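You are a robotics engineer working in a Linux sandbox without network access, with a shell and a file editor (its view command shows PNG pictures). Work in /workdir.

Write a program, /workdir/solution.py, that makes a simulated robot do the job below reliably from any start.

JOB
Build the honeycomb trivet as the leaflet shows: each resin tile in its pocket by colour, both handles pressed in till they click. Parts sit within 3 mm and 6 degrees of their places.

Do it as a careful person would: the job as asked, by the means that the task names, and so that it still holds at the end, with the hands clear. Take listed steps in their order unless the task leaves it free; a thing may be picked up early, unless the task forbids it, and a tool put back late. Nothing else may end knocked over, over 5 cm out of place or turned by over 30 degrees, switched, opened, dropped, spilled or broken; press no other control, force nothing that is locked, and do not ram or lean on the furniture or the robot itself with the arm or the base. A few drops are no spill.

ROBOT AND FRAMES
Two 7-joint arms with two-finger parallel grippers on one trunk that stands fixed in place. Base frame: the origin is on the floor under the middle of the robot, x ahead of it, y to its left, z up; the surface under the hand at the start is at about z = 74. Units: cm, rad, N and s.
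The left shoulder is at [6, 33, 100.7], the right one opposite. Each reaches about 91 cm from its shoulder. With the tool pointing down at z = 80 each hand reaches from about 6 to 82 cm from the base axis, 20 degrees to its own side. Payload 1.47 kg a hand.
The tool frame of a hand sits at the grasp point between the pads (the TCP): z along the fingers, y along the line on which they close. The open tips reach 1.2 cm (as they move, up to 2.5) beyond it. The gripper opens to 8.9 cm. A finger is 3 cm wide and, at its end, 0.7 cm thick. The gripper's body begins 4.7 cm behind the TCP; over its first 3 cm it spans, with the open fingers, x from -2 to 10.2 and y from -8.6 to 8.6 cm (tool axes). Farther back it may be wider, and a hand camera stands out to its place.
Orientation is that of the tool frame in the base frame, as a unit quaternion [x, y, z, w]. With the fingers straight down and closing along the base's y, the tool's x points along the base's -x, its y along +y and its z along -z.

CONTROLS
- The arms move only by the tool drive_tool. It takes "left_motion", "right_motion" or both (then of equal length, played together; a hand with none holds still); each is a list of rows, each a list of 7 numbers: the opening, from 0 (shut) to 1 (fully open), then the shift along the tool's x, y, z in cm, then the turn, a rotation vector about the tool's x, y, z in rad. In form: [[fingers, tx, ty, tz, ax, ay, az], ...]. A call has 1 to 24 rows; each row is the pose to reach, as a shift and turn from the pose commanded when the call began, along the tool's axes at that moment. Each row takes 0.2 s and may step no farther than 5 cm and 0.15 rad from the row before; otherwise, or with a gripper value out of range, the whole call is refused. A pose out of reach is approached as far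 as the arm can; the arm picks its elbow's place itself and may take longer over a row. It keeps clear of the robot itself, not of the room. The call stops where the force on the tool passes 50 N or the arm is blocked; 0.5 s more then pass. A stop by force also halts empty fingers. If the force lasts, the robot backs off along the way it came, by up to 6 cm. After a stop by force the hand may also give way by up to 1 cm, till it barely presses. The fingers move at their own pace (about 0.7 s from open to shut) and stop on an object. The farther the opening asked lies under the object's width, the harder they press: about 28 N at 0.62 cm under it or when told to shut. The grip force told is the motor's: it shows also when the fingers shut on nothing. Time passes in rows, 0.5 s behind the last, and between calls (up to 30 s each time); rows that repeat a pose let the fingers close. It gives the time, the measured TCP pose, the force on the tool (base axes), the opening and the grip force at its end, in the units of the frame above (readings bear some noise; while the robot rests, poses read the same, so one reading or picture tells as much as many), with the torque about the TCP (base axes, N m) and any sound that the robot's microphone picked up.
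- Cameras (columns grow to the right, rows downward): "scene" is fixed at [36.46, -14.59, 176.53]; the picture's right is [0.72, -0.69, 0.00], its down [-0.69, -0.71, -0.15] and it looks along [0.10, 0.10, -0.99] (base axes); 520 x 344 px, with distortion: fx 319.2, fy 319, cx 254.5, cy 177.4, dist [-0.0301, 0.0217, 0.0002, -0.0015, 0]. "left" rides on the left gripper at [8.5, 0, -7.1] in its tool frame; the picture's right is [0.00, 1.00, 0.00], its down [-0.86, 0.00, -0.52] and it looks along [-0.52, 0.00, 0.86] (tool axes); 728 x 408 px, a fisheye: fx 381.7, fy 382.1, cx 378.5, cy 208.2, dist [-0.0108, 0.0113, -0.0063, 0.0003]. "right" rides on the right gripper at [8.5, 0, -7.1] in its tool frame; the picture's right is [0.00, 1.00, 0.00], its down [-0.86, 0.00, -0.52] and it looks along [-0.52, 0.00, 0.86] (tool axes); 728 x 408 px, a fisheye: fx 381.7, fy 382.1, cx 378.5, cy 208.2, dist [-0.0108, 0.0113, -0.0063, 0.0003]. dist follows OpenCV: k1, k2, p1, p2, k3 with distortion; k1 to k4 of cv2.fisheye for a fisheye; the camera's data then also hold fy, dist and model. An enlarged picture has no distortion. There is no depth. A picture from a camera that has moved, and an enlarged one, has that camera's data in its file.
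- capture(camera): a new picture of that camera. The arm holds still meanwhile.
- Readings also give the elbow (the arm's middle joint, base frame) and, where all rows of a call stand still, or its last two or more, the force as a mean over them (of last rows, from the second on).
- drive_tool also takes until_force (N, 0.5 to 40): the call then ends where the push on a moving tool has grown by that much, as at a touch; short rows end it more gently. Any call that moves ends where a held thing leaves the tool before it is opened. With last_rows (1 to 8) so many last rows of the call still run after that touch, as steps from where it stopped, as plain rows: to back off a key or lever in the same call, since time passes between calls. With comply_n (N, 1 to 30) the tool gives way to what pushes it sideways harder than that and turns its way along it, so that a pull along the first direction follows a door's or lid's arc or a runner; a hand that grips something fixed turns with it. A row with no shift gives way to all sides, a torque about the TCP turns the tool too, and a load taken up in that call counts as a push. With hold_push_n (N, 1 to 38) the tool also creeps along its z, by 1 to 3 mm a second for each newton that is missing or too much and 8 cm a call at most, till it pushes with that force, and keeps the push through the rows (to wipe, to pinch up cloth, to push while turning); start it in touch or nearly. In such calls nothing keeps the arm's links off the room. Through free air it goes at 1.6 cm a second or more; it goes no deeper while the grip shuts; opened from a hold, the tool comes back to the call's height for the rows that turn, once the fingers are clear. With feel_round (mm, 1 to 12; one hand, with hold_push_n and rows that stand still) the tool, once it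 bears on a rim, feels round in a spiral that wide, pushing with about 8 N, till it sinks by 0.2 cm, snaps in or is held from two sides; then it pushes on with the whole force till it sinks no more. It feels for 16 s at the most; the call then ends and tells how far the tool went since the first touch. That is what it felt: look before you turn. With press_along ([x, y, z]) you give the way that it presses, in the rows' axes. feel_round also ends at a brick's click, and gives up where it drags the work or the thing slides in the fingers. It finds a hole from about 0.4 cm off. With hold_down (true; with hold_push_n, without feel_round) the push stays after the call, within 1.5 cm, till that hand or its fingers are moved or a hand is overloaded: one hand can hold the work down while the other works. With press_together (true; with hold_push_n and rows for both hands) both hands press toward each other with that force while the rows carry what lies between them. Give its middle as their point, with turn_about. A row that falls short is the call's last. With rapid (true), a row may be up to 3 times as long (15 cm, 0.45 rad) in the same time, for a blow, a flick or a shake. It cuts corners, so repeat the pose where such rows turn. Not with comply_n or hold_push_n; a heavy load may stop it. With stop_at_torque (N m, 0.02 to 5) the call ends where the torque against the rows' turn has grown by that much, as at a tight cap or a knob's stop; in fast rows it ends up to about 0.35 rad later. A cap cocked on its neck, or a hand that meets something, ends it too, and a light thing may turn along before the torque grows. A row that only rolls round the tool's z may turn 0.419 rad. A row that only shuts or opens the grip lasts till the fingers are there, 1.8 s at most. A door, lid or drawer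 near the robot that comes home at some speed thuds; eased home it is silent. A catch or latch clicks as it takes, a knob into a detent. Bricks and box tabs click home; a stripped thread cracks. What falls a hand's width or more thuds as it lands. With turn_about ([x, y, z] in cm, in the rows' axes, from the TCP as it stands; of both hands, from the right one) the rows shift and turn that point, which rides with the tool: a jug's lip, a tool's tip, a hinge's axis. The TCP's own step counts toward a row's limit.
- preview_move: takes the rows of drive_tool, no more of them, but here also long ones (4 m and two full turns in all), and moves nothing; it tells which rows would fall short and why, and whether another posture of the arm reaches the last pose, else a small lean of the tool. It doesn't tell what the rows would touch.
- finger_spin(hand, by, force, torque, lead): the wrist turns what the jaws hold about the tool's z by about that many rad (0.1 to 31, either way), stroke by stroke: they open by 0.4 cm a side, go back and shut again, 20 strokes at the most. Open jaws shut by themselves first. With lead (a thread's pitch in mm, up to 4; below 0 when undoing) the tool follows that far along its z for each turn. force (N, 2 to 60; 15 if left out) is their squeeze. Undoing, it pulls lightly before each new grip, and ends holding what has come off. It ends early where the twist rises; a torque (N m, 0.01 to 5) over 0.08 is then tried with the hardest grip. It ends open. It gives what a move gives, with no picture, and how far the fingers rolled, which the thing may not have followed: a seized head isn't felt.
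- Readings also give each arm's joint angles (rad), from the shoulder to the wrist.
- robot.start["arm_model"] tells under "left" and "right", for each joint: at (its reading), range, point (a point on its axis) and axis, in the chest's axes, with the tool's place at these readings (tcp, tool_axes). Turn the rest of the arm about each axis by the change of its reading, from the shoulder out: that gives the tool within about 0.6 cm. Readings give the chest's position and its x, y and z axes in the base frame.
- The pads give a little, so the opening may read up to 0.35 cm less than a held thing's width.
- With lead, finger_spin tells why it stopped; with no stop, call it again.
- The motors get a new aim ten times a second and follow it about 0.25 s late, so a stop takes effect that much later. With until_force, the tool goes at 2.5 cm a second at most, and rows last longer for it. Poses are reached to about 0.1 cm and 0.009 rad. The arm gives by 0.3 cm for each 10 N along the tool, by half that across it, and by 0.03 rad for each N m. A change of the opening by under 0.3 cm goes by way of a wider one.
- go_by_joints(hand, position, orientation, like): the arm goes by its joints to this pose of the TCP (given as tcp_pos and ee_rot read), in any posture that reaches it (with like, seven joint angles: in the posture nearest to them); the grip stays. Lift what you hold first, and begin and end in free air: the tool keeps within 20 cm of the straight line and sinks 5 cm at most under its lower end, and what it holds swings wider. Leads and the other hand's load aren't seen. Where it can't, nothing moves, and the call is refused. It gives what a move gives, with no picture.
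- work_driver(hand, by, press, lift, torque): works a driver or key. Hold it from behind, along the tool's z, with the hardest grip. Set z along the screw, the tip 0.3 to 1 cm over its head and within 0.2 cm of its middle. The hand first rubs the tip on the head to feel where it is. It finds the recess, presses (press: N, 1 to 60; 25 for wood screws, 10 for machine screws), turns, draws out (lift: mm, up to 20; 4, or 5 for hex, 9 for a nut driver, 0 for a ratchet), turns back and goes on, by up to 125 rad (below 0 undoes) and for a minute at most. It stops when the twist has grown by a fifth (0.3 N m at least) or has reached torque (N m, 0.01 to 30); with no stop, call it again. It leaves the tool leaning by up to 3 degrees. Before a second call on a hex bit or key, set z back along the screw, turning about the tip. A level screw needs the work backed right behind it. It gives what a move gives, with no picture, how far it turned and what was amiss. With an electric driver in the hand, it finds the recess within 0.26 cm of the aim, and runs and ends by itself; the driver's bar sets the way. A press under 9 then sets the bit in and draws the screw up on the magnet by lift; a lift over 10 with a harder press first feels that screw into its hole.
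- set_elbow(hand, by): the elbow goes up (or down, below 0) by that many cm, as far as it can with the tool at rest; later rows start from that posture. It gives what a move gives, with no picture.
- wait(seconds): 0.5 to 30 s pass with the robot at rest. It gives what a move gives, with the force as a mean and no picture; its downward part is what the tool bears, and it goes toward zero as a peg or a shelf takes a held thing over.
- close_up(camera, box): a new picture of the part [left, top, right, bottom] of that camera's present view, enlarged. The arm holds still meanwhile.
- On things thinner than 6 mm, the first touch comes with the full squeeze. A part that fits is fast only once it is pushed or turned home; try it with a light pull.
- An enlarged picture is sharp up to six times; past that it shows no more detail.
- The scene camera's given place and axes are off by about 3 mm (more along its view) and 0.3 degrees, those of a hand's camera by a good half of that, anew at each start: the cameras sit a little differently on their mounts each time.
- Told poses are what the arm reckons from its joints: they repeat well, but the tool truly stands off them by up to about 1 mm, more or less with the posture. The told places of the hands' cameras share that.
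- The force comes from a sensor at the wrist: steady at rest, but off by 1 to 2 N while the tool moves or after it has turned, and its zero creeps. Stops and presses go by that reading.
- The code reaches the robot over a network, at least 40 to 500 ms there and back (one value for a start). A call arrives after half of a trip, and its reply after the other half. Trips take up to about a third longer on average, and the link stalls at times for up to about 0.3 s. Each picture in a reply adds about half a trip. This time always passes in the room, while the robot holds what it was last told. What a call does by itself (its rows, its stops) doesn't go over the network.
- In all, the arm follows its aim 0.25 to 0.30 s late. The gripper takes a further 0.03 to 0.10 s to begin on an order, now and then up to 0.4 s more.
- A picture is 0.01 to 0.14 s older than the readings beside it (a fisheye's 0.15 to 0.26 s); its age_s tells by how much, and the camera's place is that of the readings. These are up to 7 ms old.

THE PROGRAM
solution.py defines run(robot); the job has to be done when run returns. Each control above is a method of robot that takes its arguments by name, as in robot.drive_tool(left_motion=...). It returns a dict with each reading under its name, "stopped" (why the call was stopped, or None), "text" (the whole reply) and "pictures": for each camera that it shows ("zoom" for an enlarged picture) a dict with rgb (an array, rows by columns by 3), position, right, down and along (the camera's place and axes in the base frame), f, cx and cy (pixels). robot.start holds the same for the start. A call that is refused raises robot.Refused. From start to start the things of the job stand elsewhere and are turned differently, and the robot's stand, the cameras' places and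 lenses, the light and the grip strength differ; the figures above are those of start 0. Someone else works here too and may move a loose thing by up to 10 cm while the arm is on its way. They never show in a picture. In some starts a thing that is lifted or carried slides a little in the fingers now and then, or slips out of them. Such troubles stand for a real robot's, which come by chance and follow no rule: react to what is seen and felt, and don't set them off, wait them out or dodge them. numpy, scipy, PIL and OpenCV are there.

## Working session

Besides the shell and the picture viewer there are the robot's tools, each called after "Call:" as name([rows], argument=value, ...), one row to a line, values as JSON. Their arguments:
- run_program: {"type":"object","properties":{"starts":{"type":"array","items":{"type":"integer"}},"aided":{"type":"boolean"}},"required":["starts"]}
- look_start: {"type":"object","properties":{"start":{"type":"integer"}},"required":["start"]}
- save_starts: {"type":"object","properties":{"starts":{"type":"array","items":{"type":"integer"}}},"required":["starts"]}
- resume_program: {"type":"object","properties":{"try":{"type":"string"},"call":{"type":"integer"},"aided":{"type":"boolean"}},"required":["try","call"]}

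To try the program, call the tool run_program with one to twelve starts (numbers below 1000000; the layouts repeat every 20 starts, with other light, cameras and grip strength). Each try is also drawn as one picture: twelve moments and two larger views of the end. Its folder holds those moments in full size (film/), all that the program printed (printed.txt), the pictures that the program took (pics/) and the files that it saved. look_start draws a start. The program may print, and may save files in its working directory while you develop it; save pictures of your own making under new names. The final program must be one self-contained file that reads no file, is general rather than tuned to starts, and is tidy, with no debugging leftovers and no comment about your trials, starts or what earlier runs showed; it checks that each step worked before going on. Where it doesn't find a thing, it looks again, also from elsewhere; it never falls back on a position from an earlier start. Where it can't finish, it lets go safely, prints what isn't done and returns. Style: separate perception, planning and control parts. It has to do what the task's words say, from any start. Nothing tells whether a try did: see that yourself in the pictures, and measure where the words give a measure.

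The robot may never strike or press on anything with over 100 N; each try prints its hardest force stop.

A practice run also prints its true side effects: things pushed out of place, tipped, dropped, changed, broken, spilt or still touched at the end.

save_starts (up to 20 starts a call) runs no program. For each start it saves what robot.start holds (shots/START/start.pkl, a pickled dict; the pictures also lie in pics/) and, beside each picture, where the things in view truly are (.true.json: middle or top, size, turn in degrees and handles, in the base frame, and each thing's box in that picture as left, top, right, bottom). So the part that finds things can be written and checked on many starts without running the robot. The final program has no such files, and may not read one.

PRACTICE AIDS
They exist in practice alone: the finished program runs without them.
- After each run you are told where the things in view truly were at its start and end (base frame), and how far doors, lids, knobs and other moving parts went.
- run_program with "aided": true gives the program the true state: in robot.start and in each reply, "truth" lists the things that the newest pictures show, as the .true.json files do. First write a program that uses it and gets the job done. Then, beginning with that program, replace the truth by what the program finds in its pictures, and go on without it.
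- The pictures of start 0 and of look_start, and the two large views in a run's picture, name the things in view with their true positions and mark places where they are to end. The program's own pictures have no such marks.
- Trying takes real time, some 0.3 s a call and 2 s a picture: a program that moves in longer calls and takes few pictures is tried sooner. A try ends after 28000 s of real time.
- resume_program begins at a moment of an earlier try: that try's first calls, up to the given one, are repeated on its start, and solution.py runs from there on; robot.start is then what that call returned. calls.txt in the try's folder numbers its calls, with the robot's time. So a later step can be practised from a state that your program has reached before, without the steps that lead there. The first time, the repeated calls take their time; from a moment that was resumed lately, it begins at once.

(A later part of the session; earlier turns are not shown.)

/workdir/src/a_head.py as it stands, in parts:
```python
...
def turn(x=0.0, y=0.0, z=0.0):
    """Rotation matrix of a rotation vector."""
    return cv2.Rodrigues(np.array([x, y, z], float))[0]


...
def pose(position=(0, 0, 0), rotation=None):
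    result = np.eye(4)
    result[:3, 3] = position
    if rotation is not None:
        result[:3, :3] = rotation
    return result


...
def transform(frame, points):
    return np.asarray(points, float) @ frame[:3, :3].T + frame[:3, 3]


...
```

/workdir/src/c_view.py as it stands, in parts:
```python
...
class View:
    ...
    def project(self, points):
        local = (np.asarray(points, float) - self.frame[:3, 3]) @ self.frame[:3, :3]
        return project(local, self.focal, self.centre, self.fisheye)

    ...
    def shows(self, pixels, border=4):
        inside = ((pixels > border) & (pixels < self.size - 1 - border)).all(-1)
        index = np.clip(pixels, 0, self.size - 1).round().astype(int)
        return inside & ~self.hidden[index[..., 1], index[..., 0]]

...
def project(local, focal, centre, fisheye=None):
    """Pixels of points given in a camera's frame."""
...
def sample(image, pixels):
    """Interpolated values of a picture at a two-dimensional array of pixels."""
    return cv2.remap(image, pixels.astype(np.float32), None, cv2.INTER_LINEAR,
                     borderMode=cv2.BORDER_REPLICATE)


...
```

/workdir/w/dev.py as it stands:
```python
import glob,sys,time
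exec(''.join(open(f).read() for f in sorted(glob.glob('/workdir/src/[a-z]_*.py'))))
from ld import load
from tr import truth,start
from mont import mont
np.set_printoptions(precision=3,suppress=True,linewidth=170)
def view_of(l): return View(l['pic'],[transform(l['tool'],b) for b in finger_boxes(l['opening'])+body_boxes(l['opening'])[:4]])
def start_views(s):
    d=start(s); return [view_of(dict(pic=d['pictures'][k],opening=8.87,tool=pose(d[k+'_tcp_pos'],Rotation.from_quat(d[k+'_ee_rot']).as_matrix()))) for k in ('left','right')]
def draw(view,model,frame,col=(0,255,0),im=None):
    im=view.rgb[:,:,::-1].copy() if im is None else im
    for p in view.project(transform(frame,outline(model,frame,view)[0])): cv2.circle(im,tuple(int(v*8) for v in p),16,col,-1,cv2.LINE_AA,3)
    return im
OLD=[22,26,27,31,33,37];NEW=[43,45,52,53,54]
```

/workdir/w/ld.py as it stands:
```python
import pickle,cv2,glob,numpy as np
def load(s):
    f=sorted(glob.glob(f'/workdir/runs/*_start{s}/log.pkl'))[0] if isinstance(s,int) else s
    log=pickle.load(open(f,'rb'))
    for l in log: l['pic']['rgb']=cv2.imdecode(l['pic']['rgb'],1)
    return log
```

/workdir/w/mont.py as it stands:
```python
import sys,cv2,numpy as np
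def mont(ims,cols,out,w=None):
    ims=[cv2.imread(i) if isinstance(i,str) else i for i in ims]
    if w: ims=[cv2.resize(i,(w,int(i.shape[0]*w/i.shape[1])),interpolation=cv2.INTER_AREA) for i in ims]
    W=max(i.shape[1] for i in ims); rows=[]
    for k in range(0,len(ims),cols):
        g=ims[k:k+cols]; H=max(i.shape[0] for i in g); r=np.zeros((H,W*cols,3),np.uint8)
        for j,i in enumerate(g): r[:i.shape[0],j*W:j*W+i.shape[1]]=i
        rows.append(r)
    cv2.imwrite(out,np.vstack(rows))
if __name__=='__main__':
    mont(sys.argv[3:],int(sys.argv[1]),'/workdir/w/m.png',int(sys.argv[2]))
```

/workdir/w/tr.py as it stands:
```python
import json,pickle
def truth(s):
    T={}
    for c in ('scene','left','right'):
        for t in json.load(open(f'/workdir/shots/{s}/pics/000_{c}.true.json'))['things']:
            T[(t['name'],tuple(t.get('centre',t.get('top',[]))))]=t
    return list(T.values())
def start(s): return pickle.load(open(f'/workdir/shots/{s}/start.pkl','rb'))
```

View /workdir/start0/pics/000_scene.png

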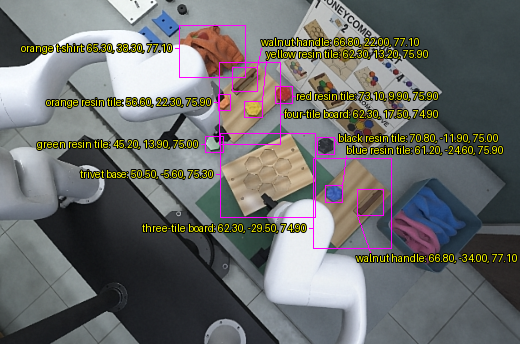

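View /workdir/runs/005_start52/film.png

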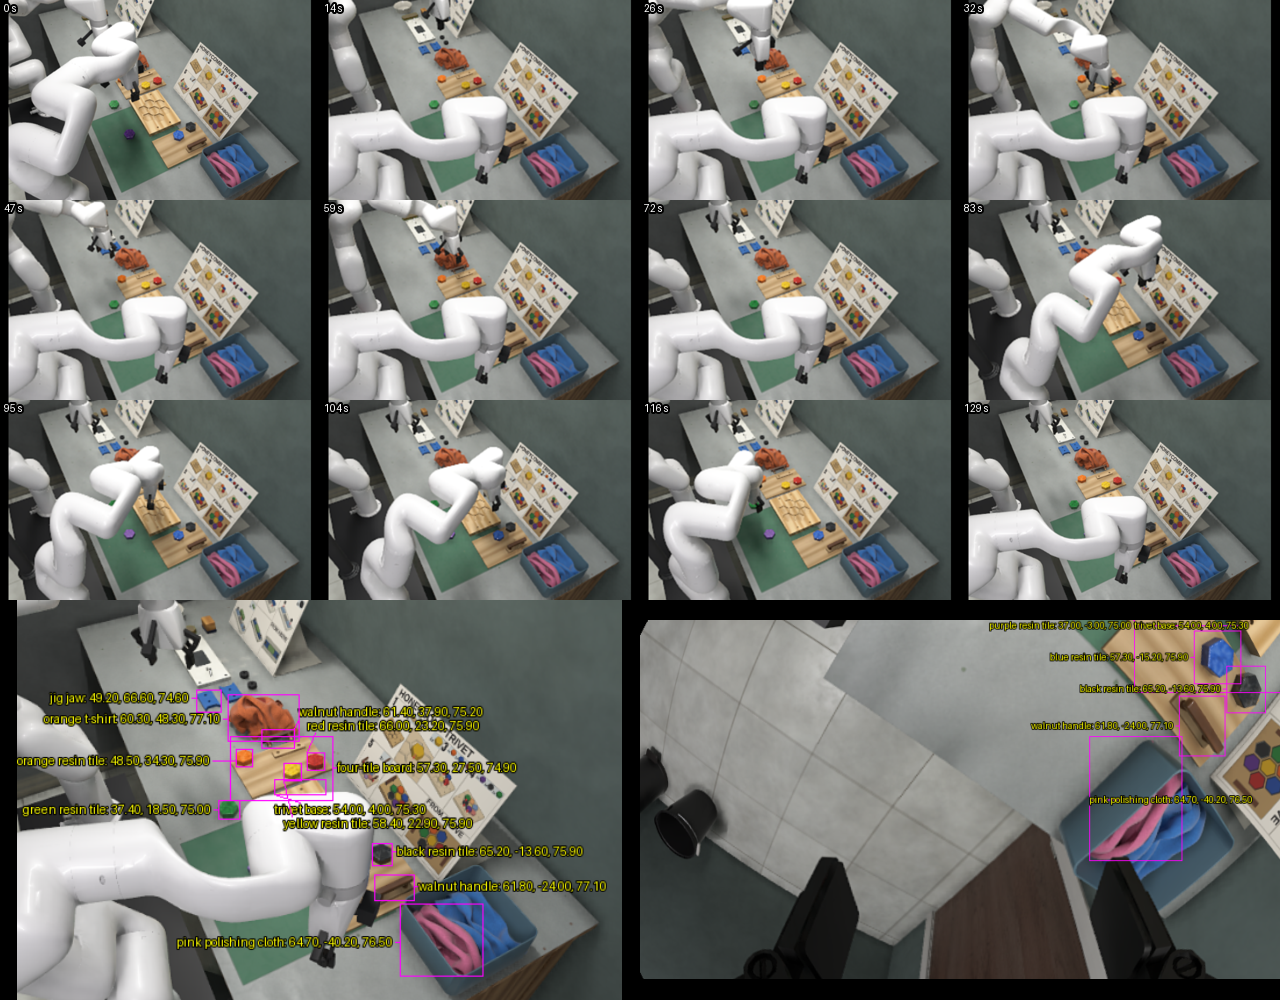

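```bash
cd /workdir && cat runs/003_start1/solution.py | head -120; head -c 5000 runs/003_start1/printed.txt
```

```text
import math, pickle, time
import cv2
import numpy as np
from scipy.spatial.transform import Rotation as Rot

DOWN = np.diag([-1.0, 1.0, -1.0])
def rz(a): return Rot.from_rotvec([0,0,a]).as_matrix()
def rv(v): return Rot.from_rotvec(v).as_matrix()
def tool(yaw=0.0, pitch=0.0): return rz(yaw) @ DOWN @ rv([0,pitch,0])
class Arm:
    def __init__(s, robot, side):
        s.robot, s.side = robot, side
        s.read(robot.start); s.grip = 1.0
    def read(s, r):
        s.last = r
        s.p = np.array(r[s.side+'_tcp_pos']); s.R = Rot.from_quat(r[s.side+'_ee_rot']).as_matrix()
        s.f = np.array(r[s.side+'_force']); s.opening = r[s.side+'_opening']
    def rows(s, p, R, step=4.5, n=None):
        d = s.R.T @ (np.array(p)-s.p); w = Rot.from_matrix(s.R.T@R).as_rotvec()
        n = n or max(1, math.ceil(max(np.linalg.norm(d)/step, np.linalg.norm(w)/0.14)))
        return [[s.grip, *(d*i/n).tolist(), *(w*i/n).tolist()] for i in range(1,n+1)]
    def drive(s, rows, **k):
        r = s.robot.drive_tool(**{s.side+'_motion': rows}, **k); s.read(r); return r
    def go(s, p, R=None, step=4.5, **k):
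        R = s.R if R is None else R
        while True:
            rows = s.rows(p, R, step)
            r = s.drive(rows[:24], **k)
            if len(rows) <= 24 or r['stopped']: return r
    def fingers(s, g):
        s.grip = g
        return s.drive([[g,0,0,0,0,0,0]])
def save(name, r):
    pickle.dump(r, open(name+'.pkl','wb'))
class Cam:
    def __init__(s, d):
        s.d = d; s.rgb = d.get('rgb'); s.p = np.array(d['position'],float)
        s.R = np.array([d['right'], d['down'], d['along']],float).T
        s.f, s.fy, s.c = d['f'], d.get('fy', d['f']), np.array([d['cx'], d['cy']])
        s.model, s.k = d.get('model'), d.get('dist')
    def project(s, P):
        q = (np.asarray(P,float)-s.p) @ s.R
        xy = q[...,:2]/np.maximum(q[...,2:],1e-3)
        r = np.linalg.norm(xy,axis=-1,keepdims=True)+1e-12
        if s.model=='fisheye':
            t=np.arctan(r); k=s.k; xy = xy*t*(1+k[0]*t**2+k[1]*t**4+k[2]*t**6+k[3]*t**8)/r
        elif s.model=='radial':
            k=s.k; xy = xy*(1+k[0]*r**2+k[1]*r**4)
        return xy*[s.f,s.fy]+s.c
    def back(s, uv, z):
        xy=(np.asarray(uv,float)-s.c)/[s.f,s.fy]
        d=np.concatenate([xy,np.ones(xy.shape[:-1]+(1,))],-1)@s.R.T
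        return s.p+d*((z-s.p[2])/d[...,2:])
def handcam(robot, arm):
    st=robot.start; d=dict(st['pictures'][arm.side]); c=Cam(d)
    R0=Rot.from_quat(st[arm.side+'_ee_rot']).as_matrix(); p0=np.array(st[arm.side+'_tcp_pos'])
    c.p=arm.p+arm.R@R0.T@(c.p-p0); c.R=arm.R@R0.T@c.R
    return c
def zoom(robot, name, cam, P, rad):
    u=cam.project(P); h=cam.f*rad/np.linalg.norm(P-cam.p); H,W=cam.rgb.shape[:2]
    box=[max(0,u[0]-h),max(0,u[1]-h),min(W,u[0]+h),min(H,u[1]+h)]
    return robot.close_up(camera=name, box=[int(b) for b in box])
def thing(r,name,k=0): return [t for t in r['truth'] if name in t['name']][k]
def run(robot):
    L, R = Arm(robot,'left'), Arm(robot,'right')
    sc=Cam(robot.start['pictures']['scene'])
    log=[]
    def shot(tag,name,P,rad):
        r=zoom(robot,name,sc if name=='scene' else handcam(robot,L),np.array(P,float),rad)
        log.append((tag,r['pictures']['zoom'],L.p.copy(),L.R.copy(),L.opening,r.get('truth')))
    def show(tag,rads=(4,)):
        P=np.array([46.,26.,108.]); v=P-sc.p; v/=np.linalg.norm(v)
        h=np.cross(v,[0,0,1]); h/=np.linalg.norm(h); z=np.cross(v,h)
        L.go(P,tool(0.6))
        for k,x in enumerate((v,-h)):
            Rr=np.array([x,np.cross(z,x),z]).T
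            r=L.go(P,Rr); L.go(P,Rr)
            for rad in rads: shot(f'{tag}{k}','scene',L.p+L.R[:,2]*(6-rad),rad)
        L.go(P,tool(0.6))
    b=thing(robot.start,'trivet base'); c=np.array(b['centre'])+[0,0,1.3]
    for yaw,h in ((0,24),(1.5,24),(0.7,12),(0.0,5)):
        Rr=tool(yaw); L.go(c+[0,0,h]+Rr[:,0]*((h+7.1)*0.42-8.5),Rr); robot.wait(seconds=.5)
        shot('base','left',c,min(15,h*0.7+1))
    L.go([45,10,95],tool(0.5))
    show('open',(12,))
    t=thing(robot.start,'green'); c=np.array(t['centre']); yaw=math.radians(t['yaw']%60)
    L.grip=0.75
    L.go(c+[0,0,8],tool(yaw)); shot('tile','left',c,4)
    L.go(c+[0,0,2.2],tool(yaw),step=2); shot('tile','left',c,4)
    r=L.fingers(0); print(r['text'][:300]); shot('tile','left',c,4)
    L.go(c+[0,0,12]); shot('tileheld','left',L.p-[0,0,2],4)
    show('tile',(4,12))
    L.go(c+[0,0,6],tool(yaw)); r=L.go(c+[0,0,1.5],step=0.4,until_force=3); print(r['text'])
    L.fingers(0.75); L.go(c+[0,0,14])
    t=thing(robot.start,'handle'); c=np.array(t['centre'])
    L.grip=0.4
    L.go(c+[0,0,10],tool(1.57));shot('handle','left',c,7)
    L.go(c+[0,0,10],tool(0));shot('handle','left',c,7)
    r=L.go(c+[0,0,2.8],tool(0),step=2); print(r['text'][:400])
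    r=L.fingers(0); print(r['text'][:300])
    r=L.go(c+[0,0,16],step=2); print(r['text'][:300]); shot('handleheld','left',L.p-[2,0,2],6)
    show('handle',(4,12))
    L.go(c+[0,0,6],tool(0)); r=L.go(c+[0,0,2],step=0.4,until_force=3); print(r['text'])
    L.fingers(0.4); L.go(c+[0,0,14])
    save('log',log)
t: 35.2
left_tcp_pos: [35.93, 16.04, 77.25]
left_ee_rot: [-0.197, 0.98, -0.002, 0.002]
left_force: [-0.6, 0.4, 3.0]
left_mean force: [-0.43, 0.4, 2.16]
left_moment: [-0.02, 0.01, -0.01]
left_opening: 5.51
left_grip_force: 28.0
left_joint angles: [0.948, 0.012, -0.431, 2.707, 0.014, 0.419, -2.239]
le
t: 58.0
left_tcp_pos: [35.89, 16.01, 77.28]
left_ee_rot: [-0.197, 0.98, 0.001, 0.001]
left_force: [0.1, -0.4, 0.5]
left_moment: [0.01, 0.0, 0.0]
left_opening: 5.51
left_grip_force: 27.2
left_joint angles: [1.251, 0.016, -0.731, 2.704, 0.019, 0.428, -2.241]
left_elbow: [10.69, 29.99, 129.9]
right_tcp_pos: [43.97, -21.37, 102.29]
right_ee_rot: [0.059, 0.997, 0.034, -0.022]
right_force: [0.2, 0.0, -0.3]
right_moment: [0.01, 0.03, 0.0]
right_opening: 8.87
right_grip_force: 0.1
right_joint angles: [1.393, -0.496, -0.944, 2.133, -0.326, 1.328, -2.433]
right_elbow: [8.22, -44.81, 127.91]
left joints allow a turn about the tool's z of: [0.698, -5.236]
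chest position: [0.0, 0.02, 100.7]
chest axes: [[1.0, 0.0, 0.0], [0.0, 1.0, -0.0001], [0.0, 0.0001, 1.0]]
stops so far: 1, the hardest at 58 N
stopped in row 12 (left hand): the force on the tool changed by as much as was asked; the commanded pose now lies on the row's line, as far along as the tool got
t: 68.1
left_tcp_pos: [61.81, 27.1, 79.84]
left_ee_rot: [-0.002, 1.0, -0.001, 0.0]
left_force: [0.5, 0.3, -0.3]
left_moment: [-0.03, 0.07, -0.01]
left_opening: 3.6
left_grip_force: 0.0
left_joint angles: [0.171, 0.518, -0.073, 1.85, 0.054, 0.775, -3.07]
left_elbow: [24.8, 30.1, 123.6]
right_tcp_pos: [43.97, -21.38, 102.29]
right_ee_rot: [0.059, 0.997, 0.034, -0.022]
right_force: [-0.1, 0.0, -0.3]

t: 69.4
left_tcp_pos: [61.8, 27.07, 79.83]
left_ee_rot: [-0.002, 1.0, -0.001, 0.0]
left_force: [0.2, -0.3, -0.3]
left_mean force: [0.2, -0.3, -0.32]
left_moment: [0.03, 0.02, 0.0]
left_opening: 1.59
left_grip_force: 27.8
left_joint angles: [0.171, 0.518, -0.073, 1.85, 0.056, 0.775, -3.07]
left_elbow
t: 71.5
left_tcp_pos: [61.78, 26.97, 93.11]
left_ee_rot: [-0.002, 1.0, -0.002, 0.0]
left_force: [0.0, -0.2, -0.6]
left_moment: [0.04, -0.01, 0.01]
left_opening: 1.59
left_grip_force: 28.0
left_joint angles: [0.157, 0.333, -0.059, 1.716, 0.024, 1.094, -3.047]
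left_elbow: [20.39, 31.01, 126.71]
right_
t: 92.3
left_tcp_pos: [61.76, 27.0, 79.07]
left_ee_rot: [0.001, 1.0, 0.0, -0.002]
left_force: [-0.1, 0.0, 0.1]
left_moment: [0.0, 0.0, 0.01]
left_opening: 0.0
left_grip_force: 23.0
left_joint angles: [0.15, 0.532, -0.047, 1.852, 0.035, 0.763, -3.06]
left_elbow: [25.18, 30.29, 123.28]
right_tcp_pos: [43.97, -21.38, 102.29]
right_ee_rot: [0.059, 0.997, 0.034, -0.022]
right_force: [-0.3, 0.1, 0.0]
right_moment: [-0.01, -0.04, -0.01]
right_opening: 8.87
right_grip_force: 0.0
right_joint angles: [1.391, -0.496, -0.944, 2.135, -0.326, 1.328, -2.433]
right_elbow: [8.22, -44.81, 127.91]
left joints allow a turn about the tool's z of: [0.524, -6.283]
chest position: [0.0, 0.01, 100.7]
chest axes: [[1.0, 0.0, 0.0], [0.0, 1.0, 0.0], [0.0, 0.0, 1.0]]
stops so far: 1, the hardest at 58 N
```

View /workdir/w/m.png

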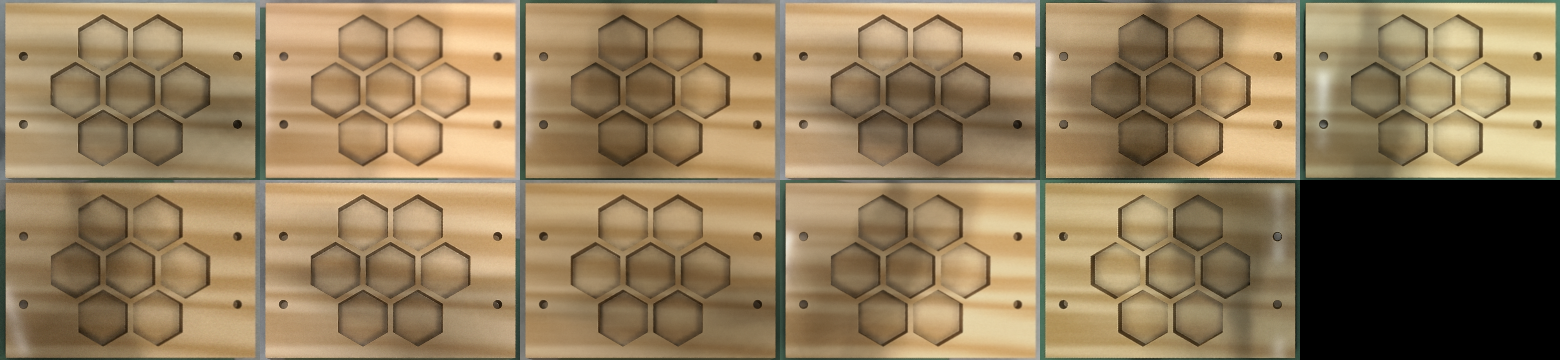

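```bash
cd /workdir && ls runs/002_start3/pics/*.png; cd w; python -c "
from tr import *
for s in range(20):
    T=truth(s); b=[t for t in T if 'trivet base' in t['name']][0]
    print(s,b['centre'][:2],b['yaw'],' '.join(f\"{t['name'][:3]}({t['centre'][0]:.0f},{t['centre'][1]:.0f}{',t%d'%t['tilt'] if t['tilt']>2 else ''})\" for t in T if 'resin' in t['name'] or 'walnut' in t['name']))
"
```

```text
runs/002_start3/pics/000_left.png
runs/002_start3/pics/000_right.png
runs/002_start3/pics/000_scene.png
runs/002_start3/pics/001_zoom.png
runs/002_start3/pics/002_zoom.png
runs/002_start3/pics/003_zoom.png
runs/002_start3/pics/004_zoom.png
runs/002_start3/pics/005_zoom.png
runs/002_start3/pics/007_left.png
runs/002_start3/pics/008_zoom.png
runs/002_start3/pics/009_zoom.png
runs/002_start3/pics/012_left.png
runs/002_start3/pics/014_left.png
0 [50.5, -5.6] 163.0 red(73,10) blu(61,-25) ora(57,22) gre(45,14) bla(71,-12) pur(46,-27) yel(62,13) wal(67,22) wal(67,-34)
1 [53.8, -4.0] -170.0 red(67,12) blu(49,-22) ora(37,30) gre(36,16) bla(66,-20) pur(34,-22) yel(58,21) wal(62,27) wal(62,-29)
2 [59.0, -6.0] -90.0 red(72,14) blu(61,-25) ora(42,26) gre(54,11) bla(71,-26) pur(39,-26) yel(63,18) wal(66,28,t84) wal(67,-35)
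3 [56.9, -6.6] -19.0 red(71,13) blu(62,-24) ora(43,26) gre(52,13) bla(71,-25) pur(43,-27) yel(63,13) wal(65,22) wal(68,-34)
4 [55.3, -6.2] -98.0 red(66,13) blu(56,-28) ora(36,25) gre(36,17) bla(66,-25) pur(38,-13) yel(58,13) wal(62,22) wal(62,-34)
5 [65.6, -6.9] -88.0 red(76,12) blu(67,-25) ora(63,22) gre(50,17) bla(76,-25) pur(48,-23) yel(68,11) wal(74,21) wal(72,-34)
6 [64.5, -5.0] -1.0 red(77,13) blu(68,-27) ora(51,29) gre(46,12) bla(76,-25) pur(59,-21,t18) yel(67,13) wal(70,23,t8) wal(72,-34)
7 [52.2, -3.1] 0.0 red(66,17) blu(57,-20) ora(47,33,t11) gre(42,18,t12) bla(67,-24) pur(46,-24) yel(57,19) wal(66,23,t90) wal(62,-29)
8 [40.1, -3.4] 171.0 red(66,13) blu(51,-27) ora(35,28) gre(36,17) bla(68,-6) pur(43,-25,t14) yel(57,13) wal(62,22) wal(62,-34)
9 [49.9, -3.8] 178.0 red(71,18) blu(61,-23) ora(37,18) gre(46,11) bla(70,-5) pur(51,-27) yel(62,17) wal(67,27) wal(67,-29)
10 [43.6, -2.0] 166.0 red(66,18) blu(57,-20) ora(44,32,t17) gre(38,16) bla(66,-20) pur(45,-24) yel(58,22) wal(62,27) wal(61,-26)
11 [54.3, -6.6] -88.0 red(74,21) blu(57,-25) ora(44,29) gre(44,15,t18) bla(68,-29) pur(50,-27) yel(57,13) wal(61,28,t97) wal(62,-34)
12 [54.0, 4.0] -90.0 red(66,23) blu(57,-15) ora(48,34) gre(37,18) bla(65,-14) pur(37,-3) yel(58,23) wal(61,38,t81) wal(62,-24)
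13 [58.3, 1.1] 12.0 red(71,18) blu(62,-22) ora(55,29) gre(54,20) bla(77,-31,t11) pur(50,-26) yel(62,18) wal(67,27) wal(67,-29)
14 [44.7, 8.6] 180.0 red(65,10) blu(52,-6,t21) ora(46,41,t18) gre(48,21) bla(66,-9) pur(36,-6) yel(57,28) wal(62,37) wal(62,-18)
15 [46.2, 9.9] 6.0 red(66,28) blu(54,-9) ora(39,39) gre(38,28) bla(66,-10) pur(36,-12) yel(57,28) wal(62,37) wal(62,-19)
16 [59.0, -0.5] 91.0 red(74,11) blu(67,-20) ora(54,30,t21) gre(50,19) bla(76,-9) pur(52,-26) yel(61,19) wal(72,27) wal(72,-29)
17 [42.2, -8.5] 1.0 red(68,7,t11) blu(57,-25) ora(46,26,t18) gre(43,14,t13) bla(66,-25) pur(53,-32) yel(58,16) wal(62,22) wal(62,-34)
18 [64.5, 4.1] -95.0 red(75,25) blu(68,-15) ora(61,32) gre(47,22) bla(76,-15) pur(56,-20) yel(67,23) wal(72,32) wal(72,-24)
19 [54.2, 3.3] -90.0 red(67,26) blu(57,-15) ora(52,34) gre(33,26) bla(65,-16) pur(37,-1) yel(58,25) wal(62,32) wal(62,-24)
```

```bash
cd /workdir && python w/mont.py 2 800 runs/002_start3/pics/008_zoom.png runs/002_start3/pics/009_zoom.png runs/002_start3/pics/007_left.png
```

```text
(no output)
```

View /workdir/w/m.png

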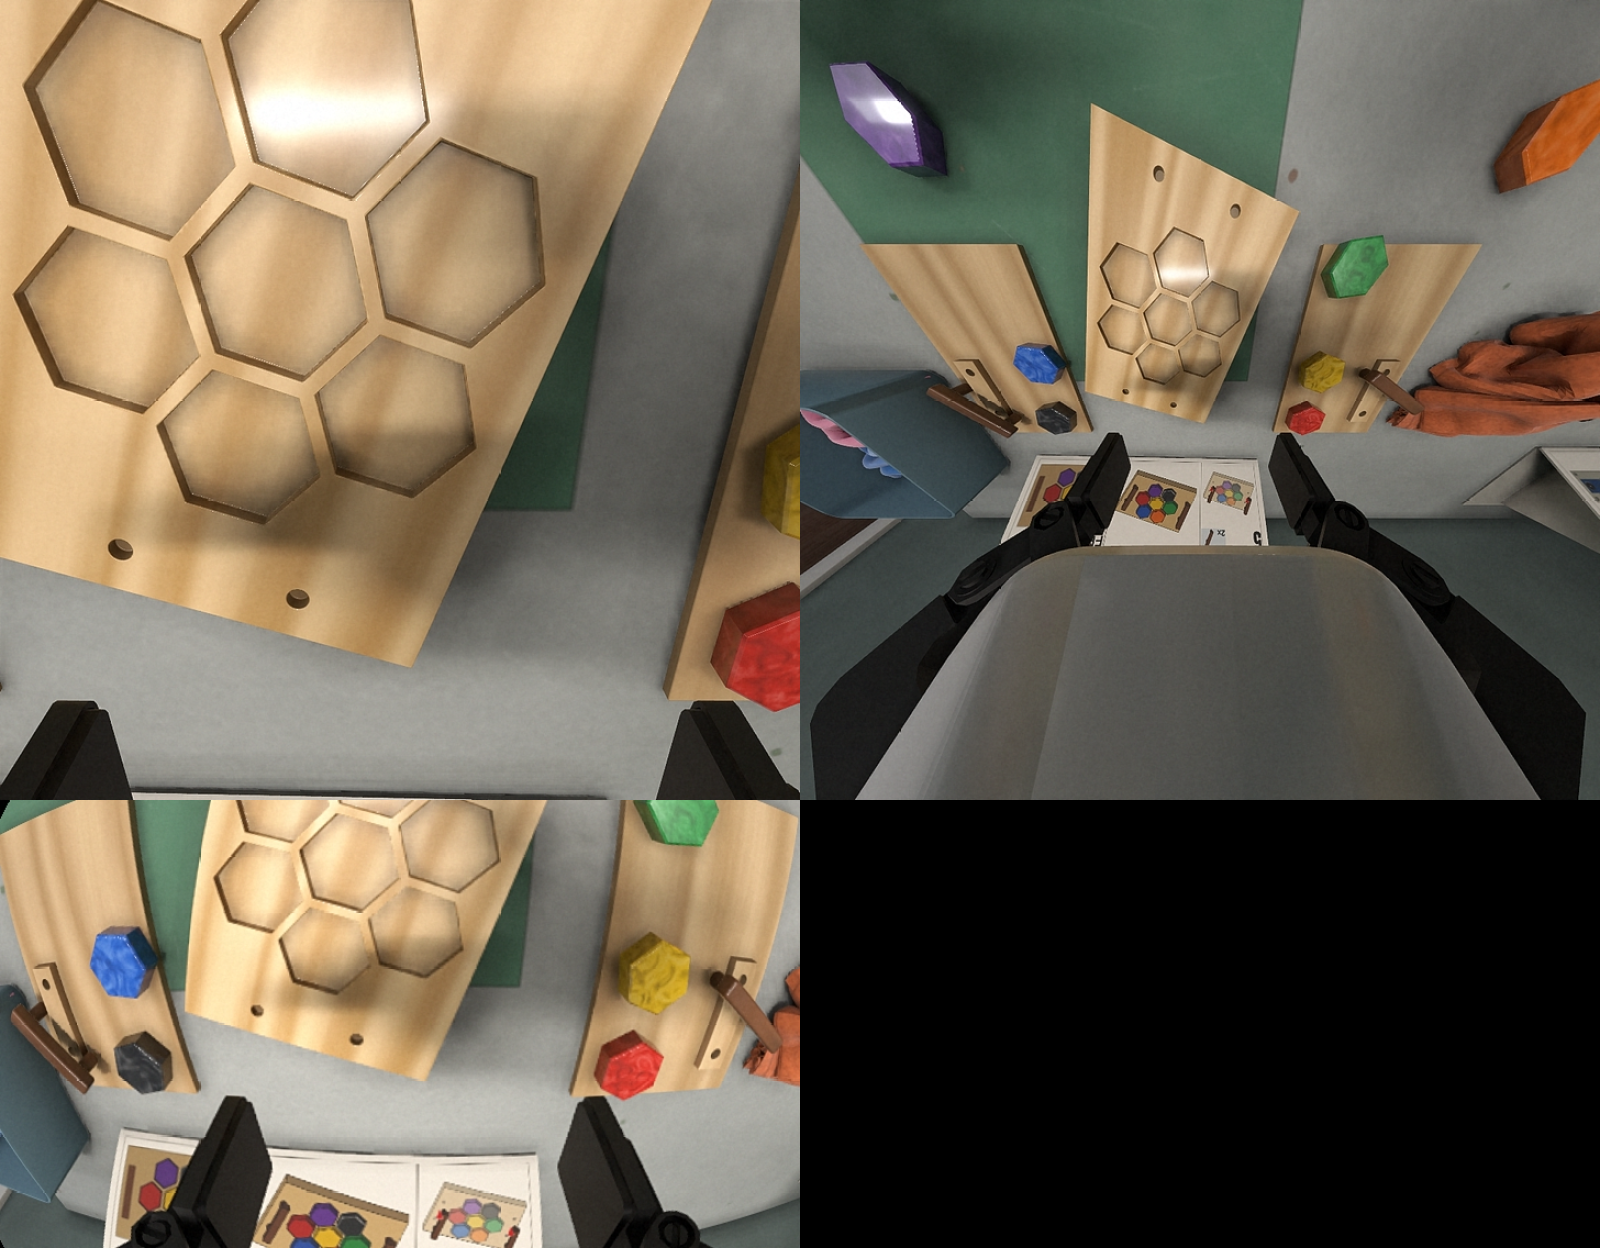

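```bash
cd /workdir/w && cat > t4.py <<'E'
from dev import *
import pickle
P=[]
for s in OLD+NEW:
    log=load(s); tb=[t for t in truth(s%20) if 'trivet base' in t['name']][0]
    b=pose(np.add(tb['centre'],(0,0,1.3)),turn(z=math.radians(tb['yaw'])))
    V=[view_of(l) for l in log if l['tag']=='base']
    xs=np.r_[-12:-8.4:.25,8.5:12.1:.25]; ys=np.arange(-80,81)*.1
    pts=box(xs,ys,(0,)).reshape(len(xs),-1,3); R=[]
    for v in V:
        px=v.project(transform(b,pts)); f=sample(v.features,px); r=f[...,0]-f[...,1]
        R.append(np.where(v.shows(px),r,np.nan))
    p=np.nanmedian(np.diff(np.vstack(R),axis=1),0); p=ndimage.gaussian_filter1d(p,2)
    print(s,(abs(p[25:80]).mean()/abs(p[80:135]).mean()).round(2),(abs(p[:80]).mean()/abs(p[80:]).mean()).round(2),(p[:80].std()/p[80:].std()).round(2)); P.append(np.cumsum(p))
print((np.array(P)[:,::6]*100).round().astype(int))
ims=[]
for s in (22,27,31,52):
    L=[l for l in load(s) if 'walnut' in l['tag'] and l['side']=='left']; ims+=[l['pic']['rgb'][:,:,::-1] for l in L[:2]]
mont(ims,4,'m.png',400)
E
OMP_NUM_THREADS=1 python t4.py
```

```text
22 1.32 1.06 1.12
26 0.77 0.69 0.77
27 1.0 0.78 0.89
31 1.27 1.05 1.16
33 0.91 0.84 0.97
37 0.96 0.72 0.69
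43 1.44 1.04 1.02
45 0.98 0.65 0.79
52 1.03 0.83 0.93
53 0.8 0.77 0.84
54 1.14 1.21 1.32
[[  0  -4  -6  -6  -6  -4  -3  -3  -4  -3   0   6   7   6   4   2   4   8   8   8   7   5   5   7  10  12  11]
 [  0  -4  -9 -10 -10 -10  -9 -10 -10 -10 -12  -6  -3  -2  -4  -4  -2   2   5   4  -1  -6  -6  -3   1   3  -2]
 [ -1  -7 -10 -10 -10  -8  -7  -6 -12 -11 -11  -6  -5  -5  -6  -7  -5   0   1   0  -4  -6  -4  -1   4   3  -4]
 [ -1  -6  -8  -7  -6  -4  -4  -4  -7  -5  -5   0  -2  -5  -6  -7  -5  -1   0  -1  -1  -4  -3   0   4   5   9]
 [  0  -4  -8  -9  -9  -9  -9  -8  -6  -5  -6  -1   0  -2  -4  -4  -1   3   5   4   1  -2  -1   2   6   9   7]
 [  0  -5  -8  -9  -9  -8  -7  -7 -10 -10 -12  -9  -9 -13 -14 -15 -13  -8  -6  -7 -11 -13 -12  -8  -4  -2  -7]
 [ -1  -7 -10 -11 -11 -10  -7  -4  -8  -7  -1   5   2  -1  -3  -4   0   5   6   8   5   2   2   5  10   9   2]
 [  0  -1  -2  -2  -2  -1   0  -2  -4  -3  -3   1  -1  -7  -7  -4   1   6   8   7   4   1   2   5   9  10   5]
 [  0   3   5   5   5   6   8   8   6   6   8  12  15  12  11   8   6  10  14  14  16  14  13  15  19  22  24]
 [  0  -5 -12 -13 -13 -13 -12 -13 -12  -9 -11  -5  -2  -4  -6  -5   0   5   8   7   1  -2  -1   2   6   8   3]
 [  0   4   9  10  10  11  12  10   5   5   8  12  14  11  10   6   4   7  10   9  11   8   5   5   8   9  12]]
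```

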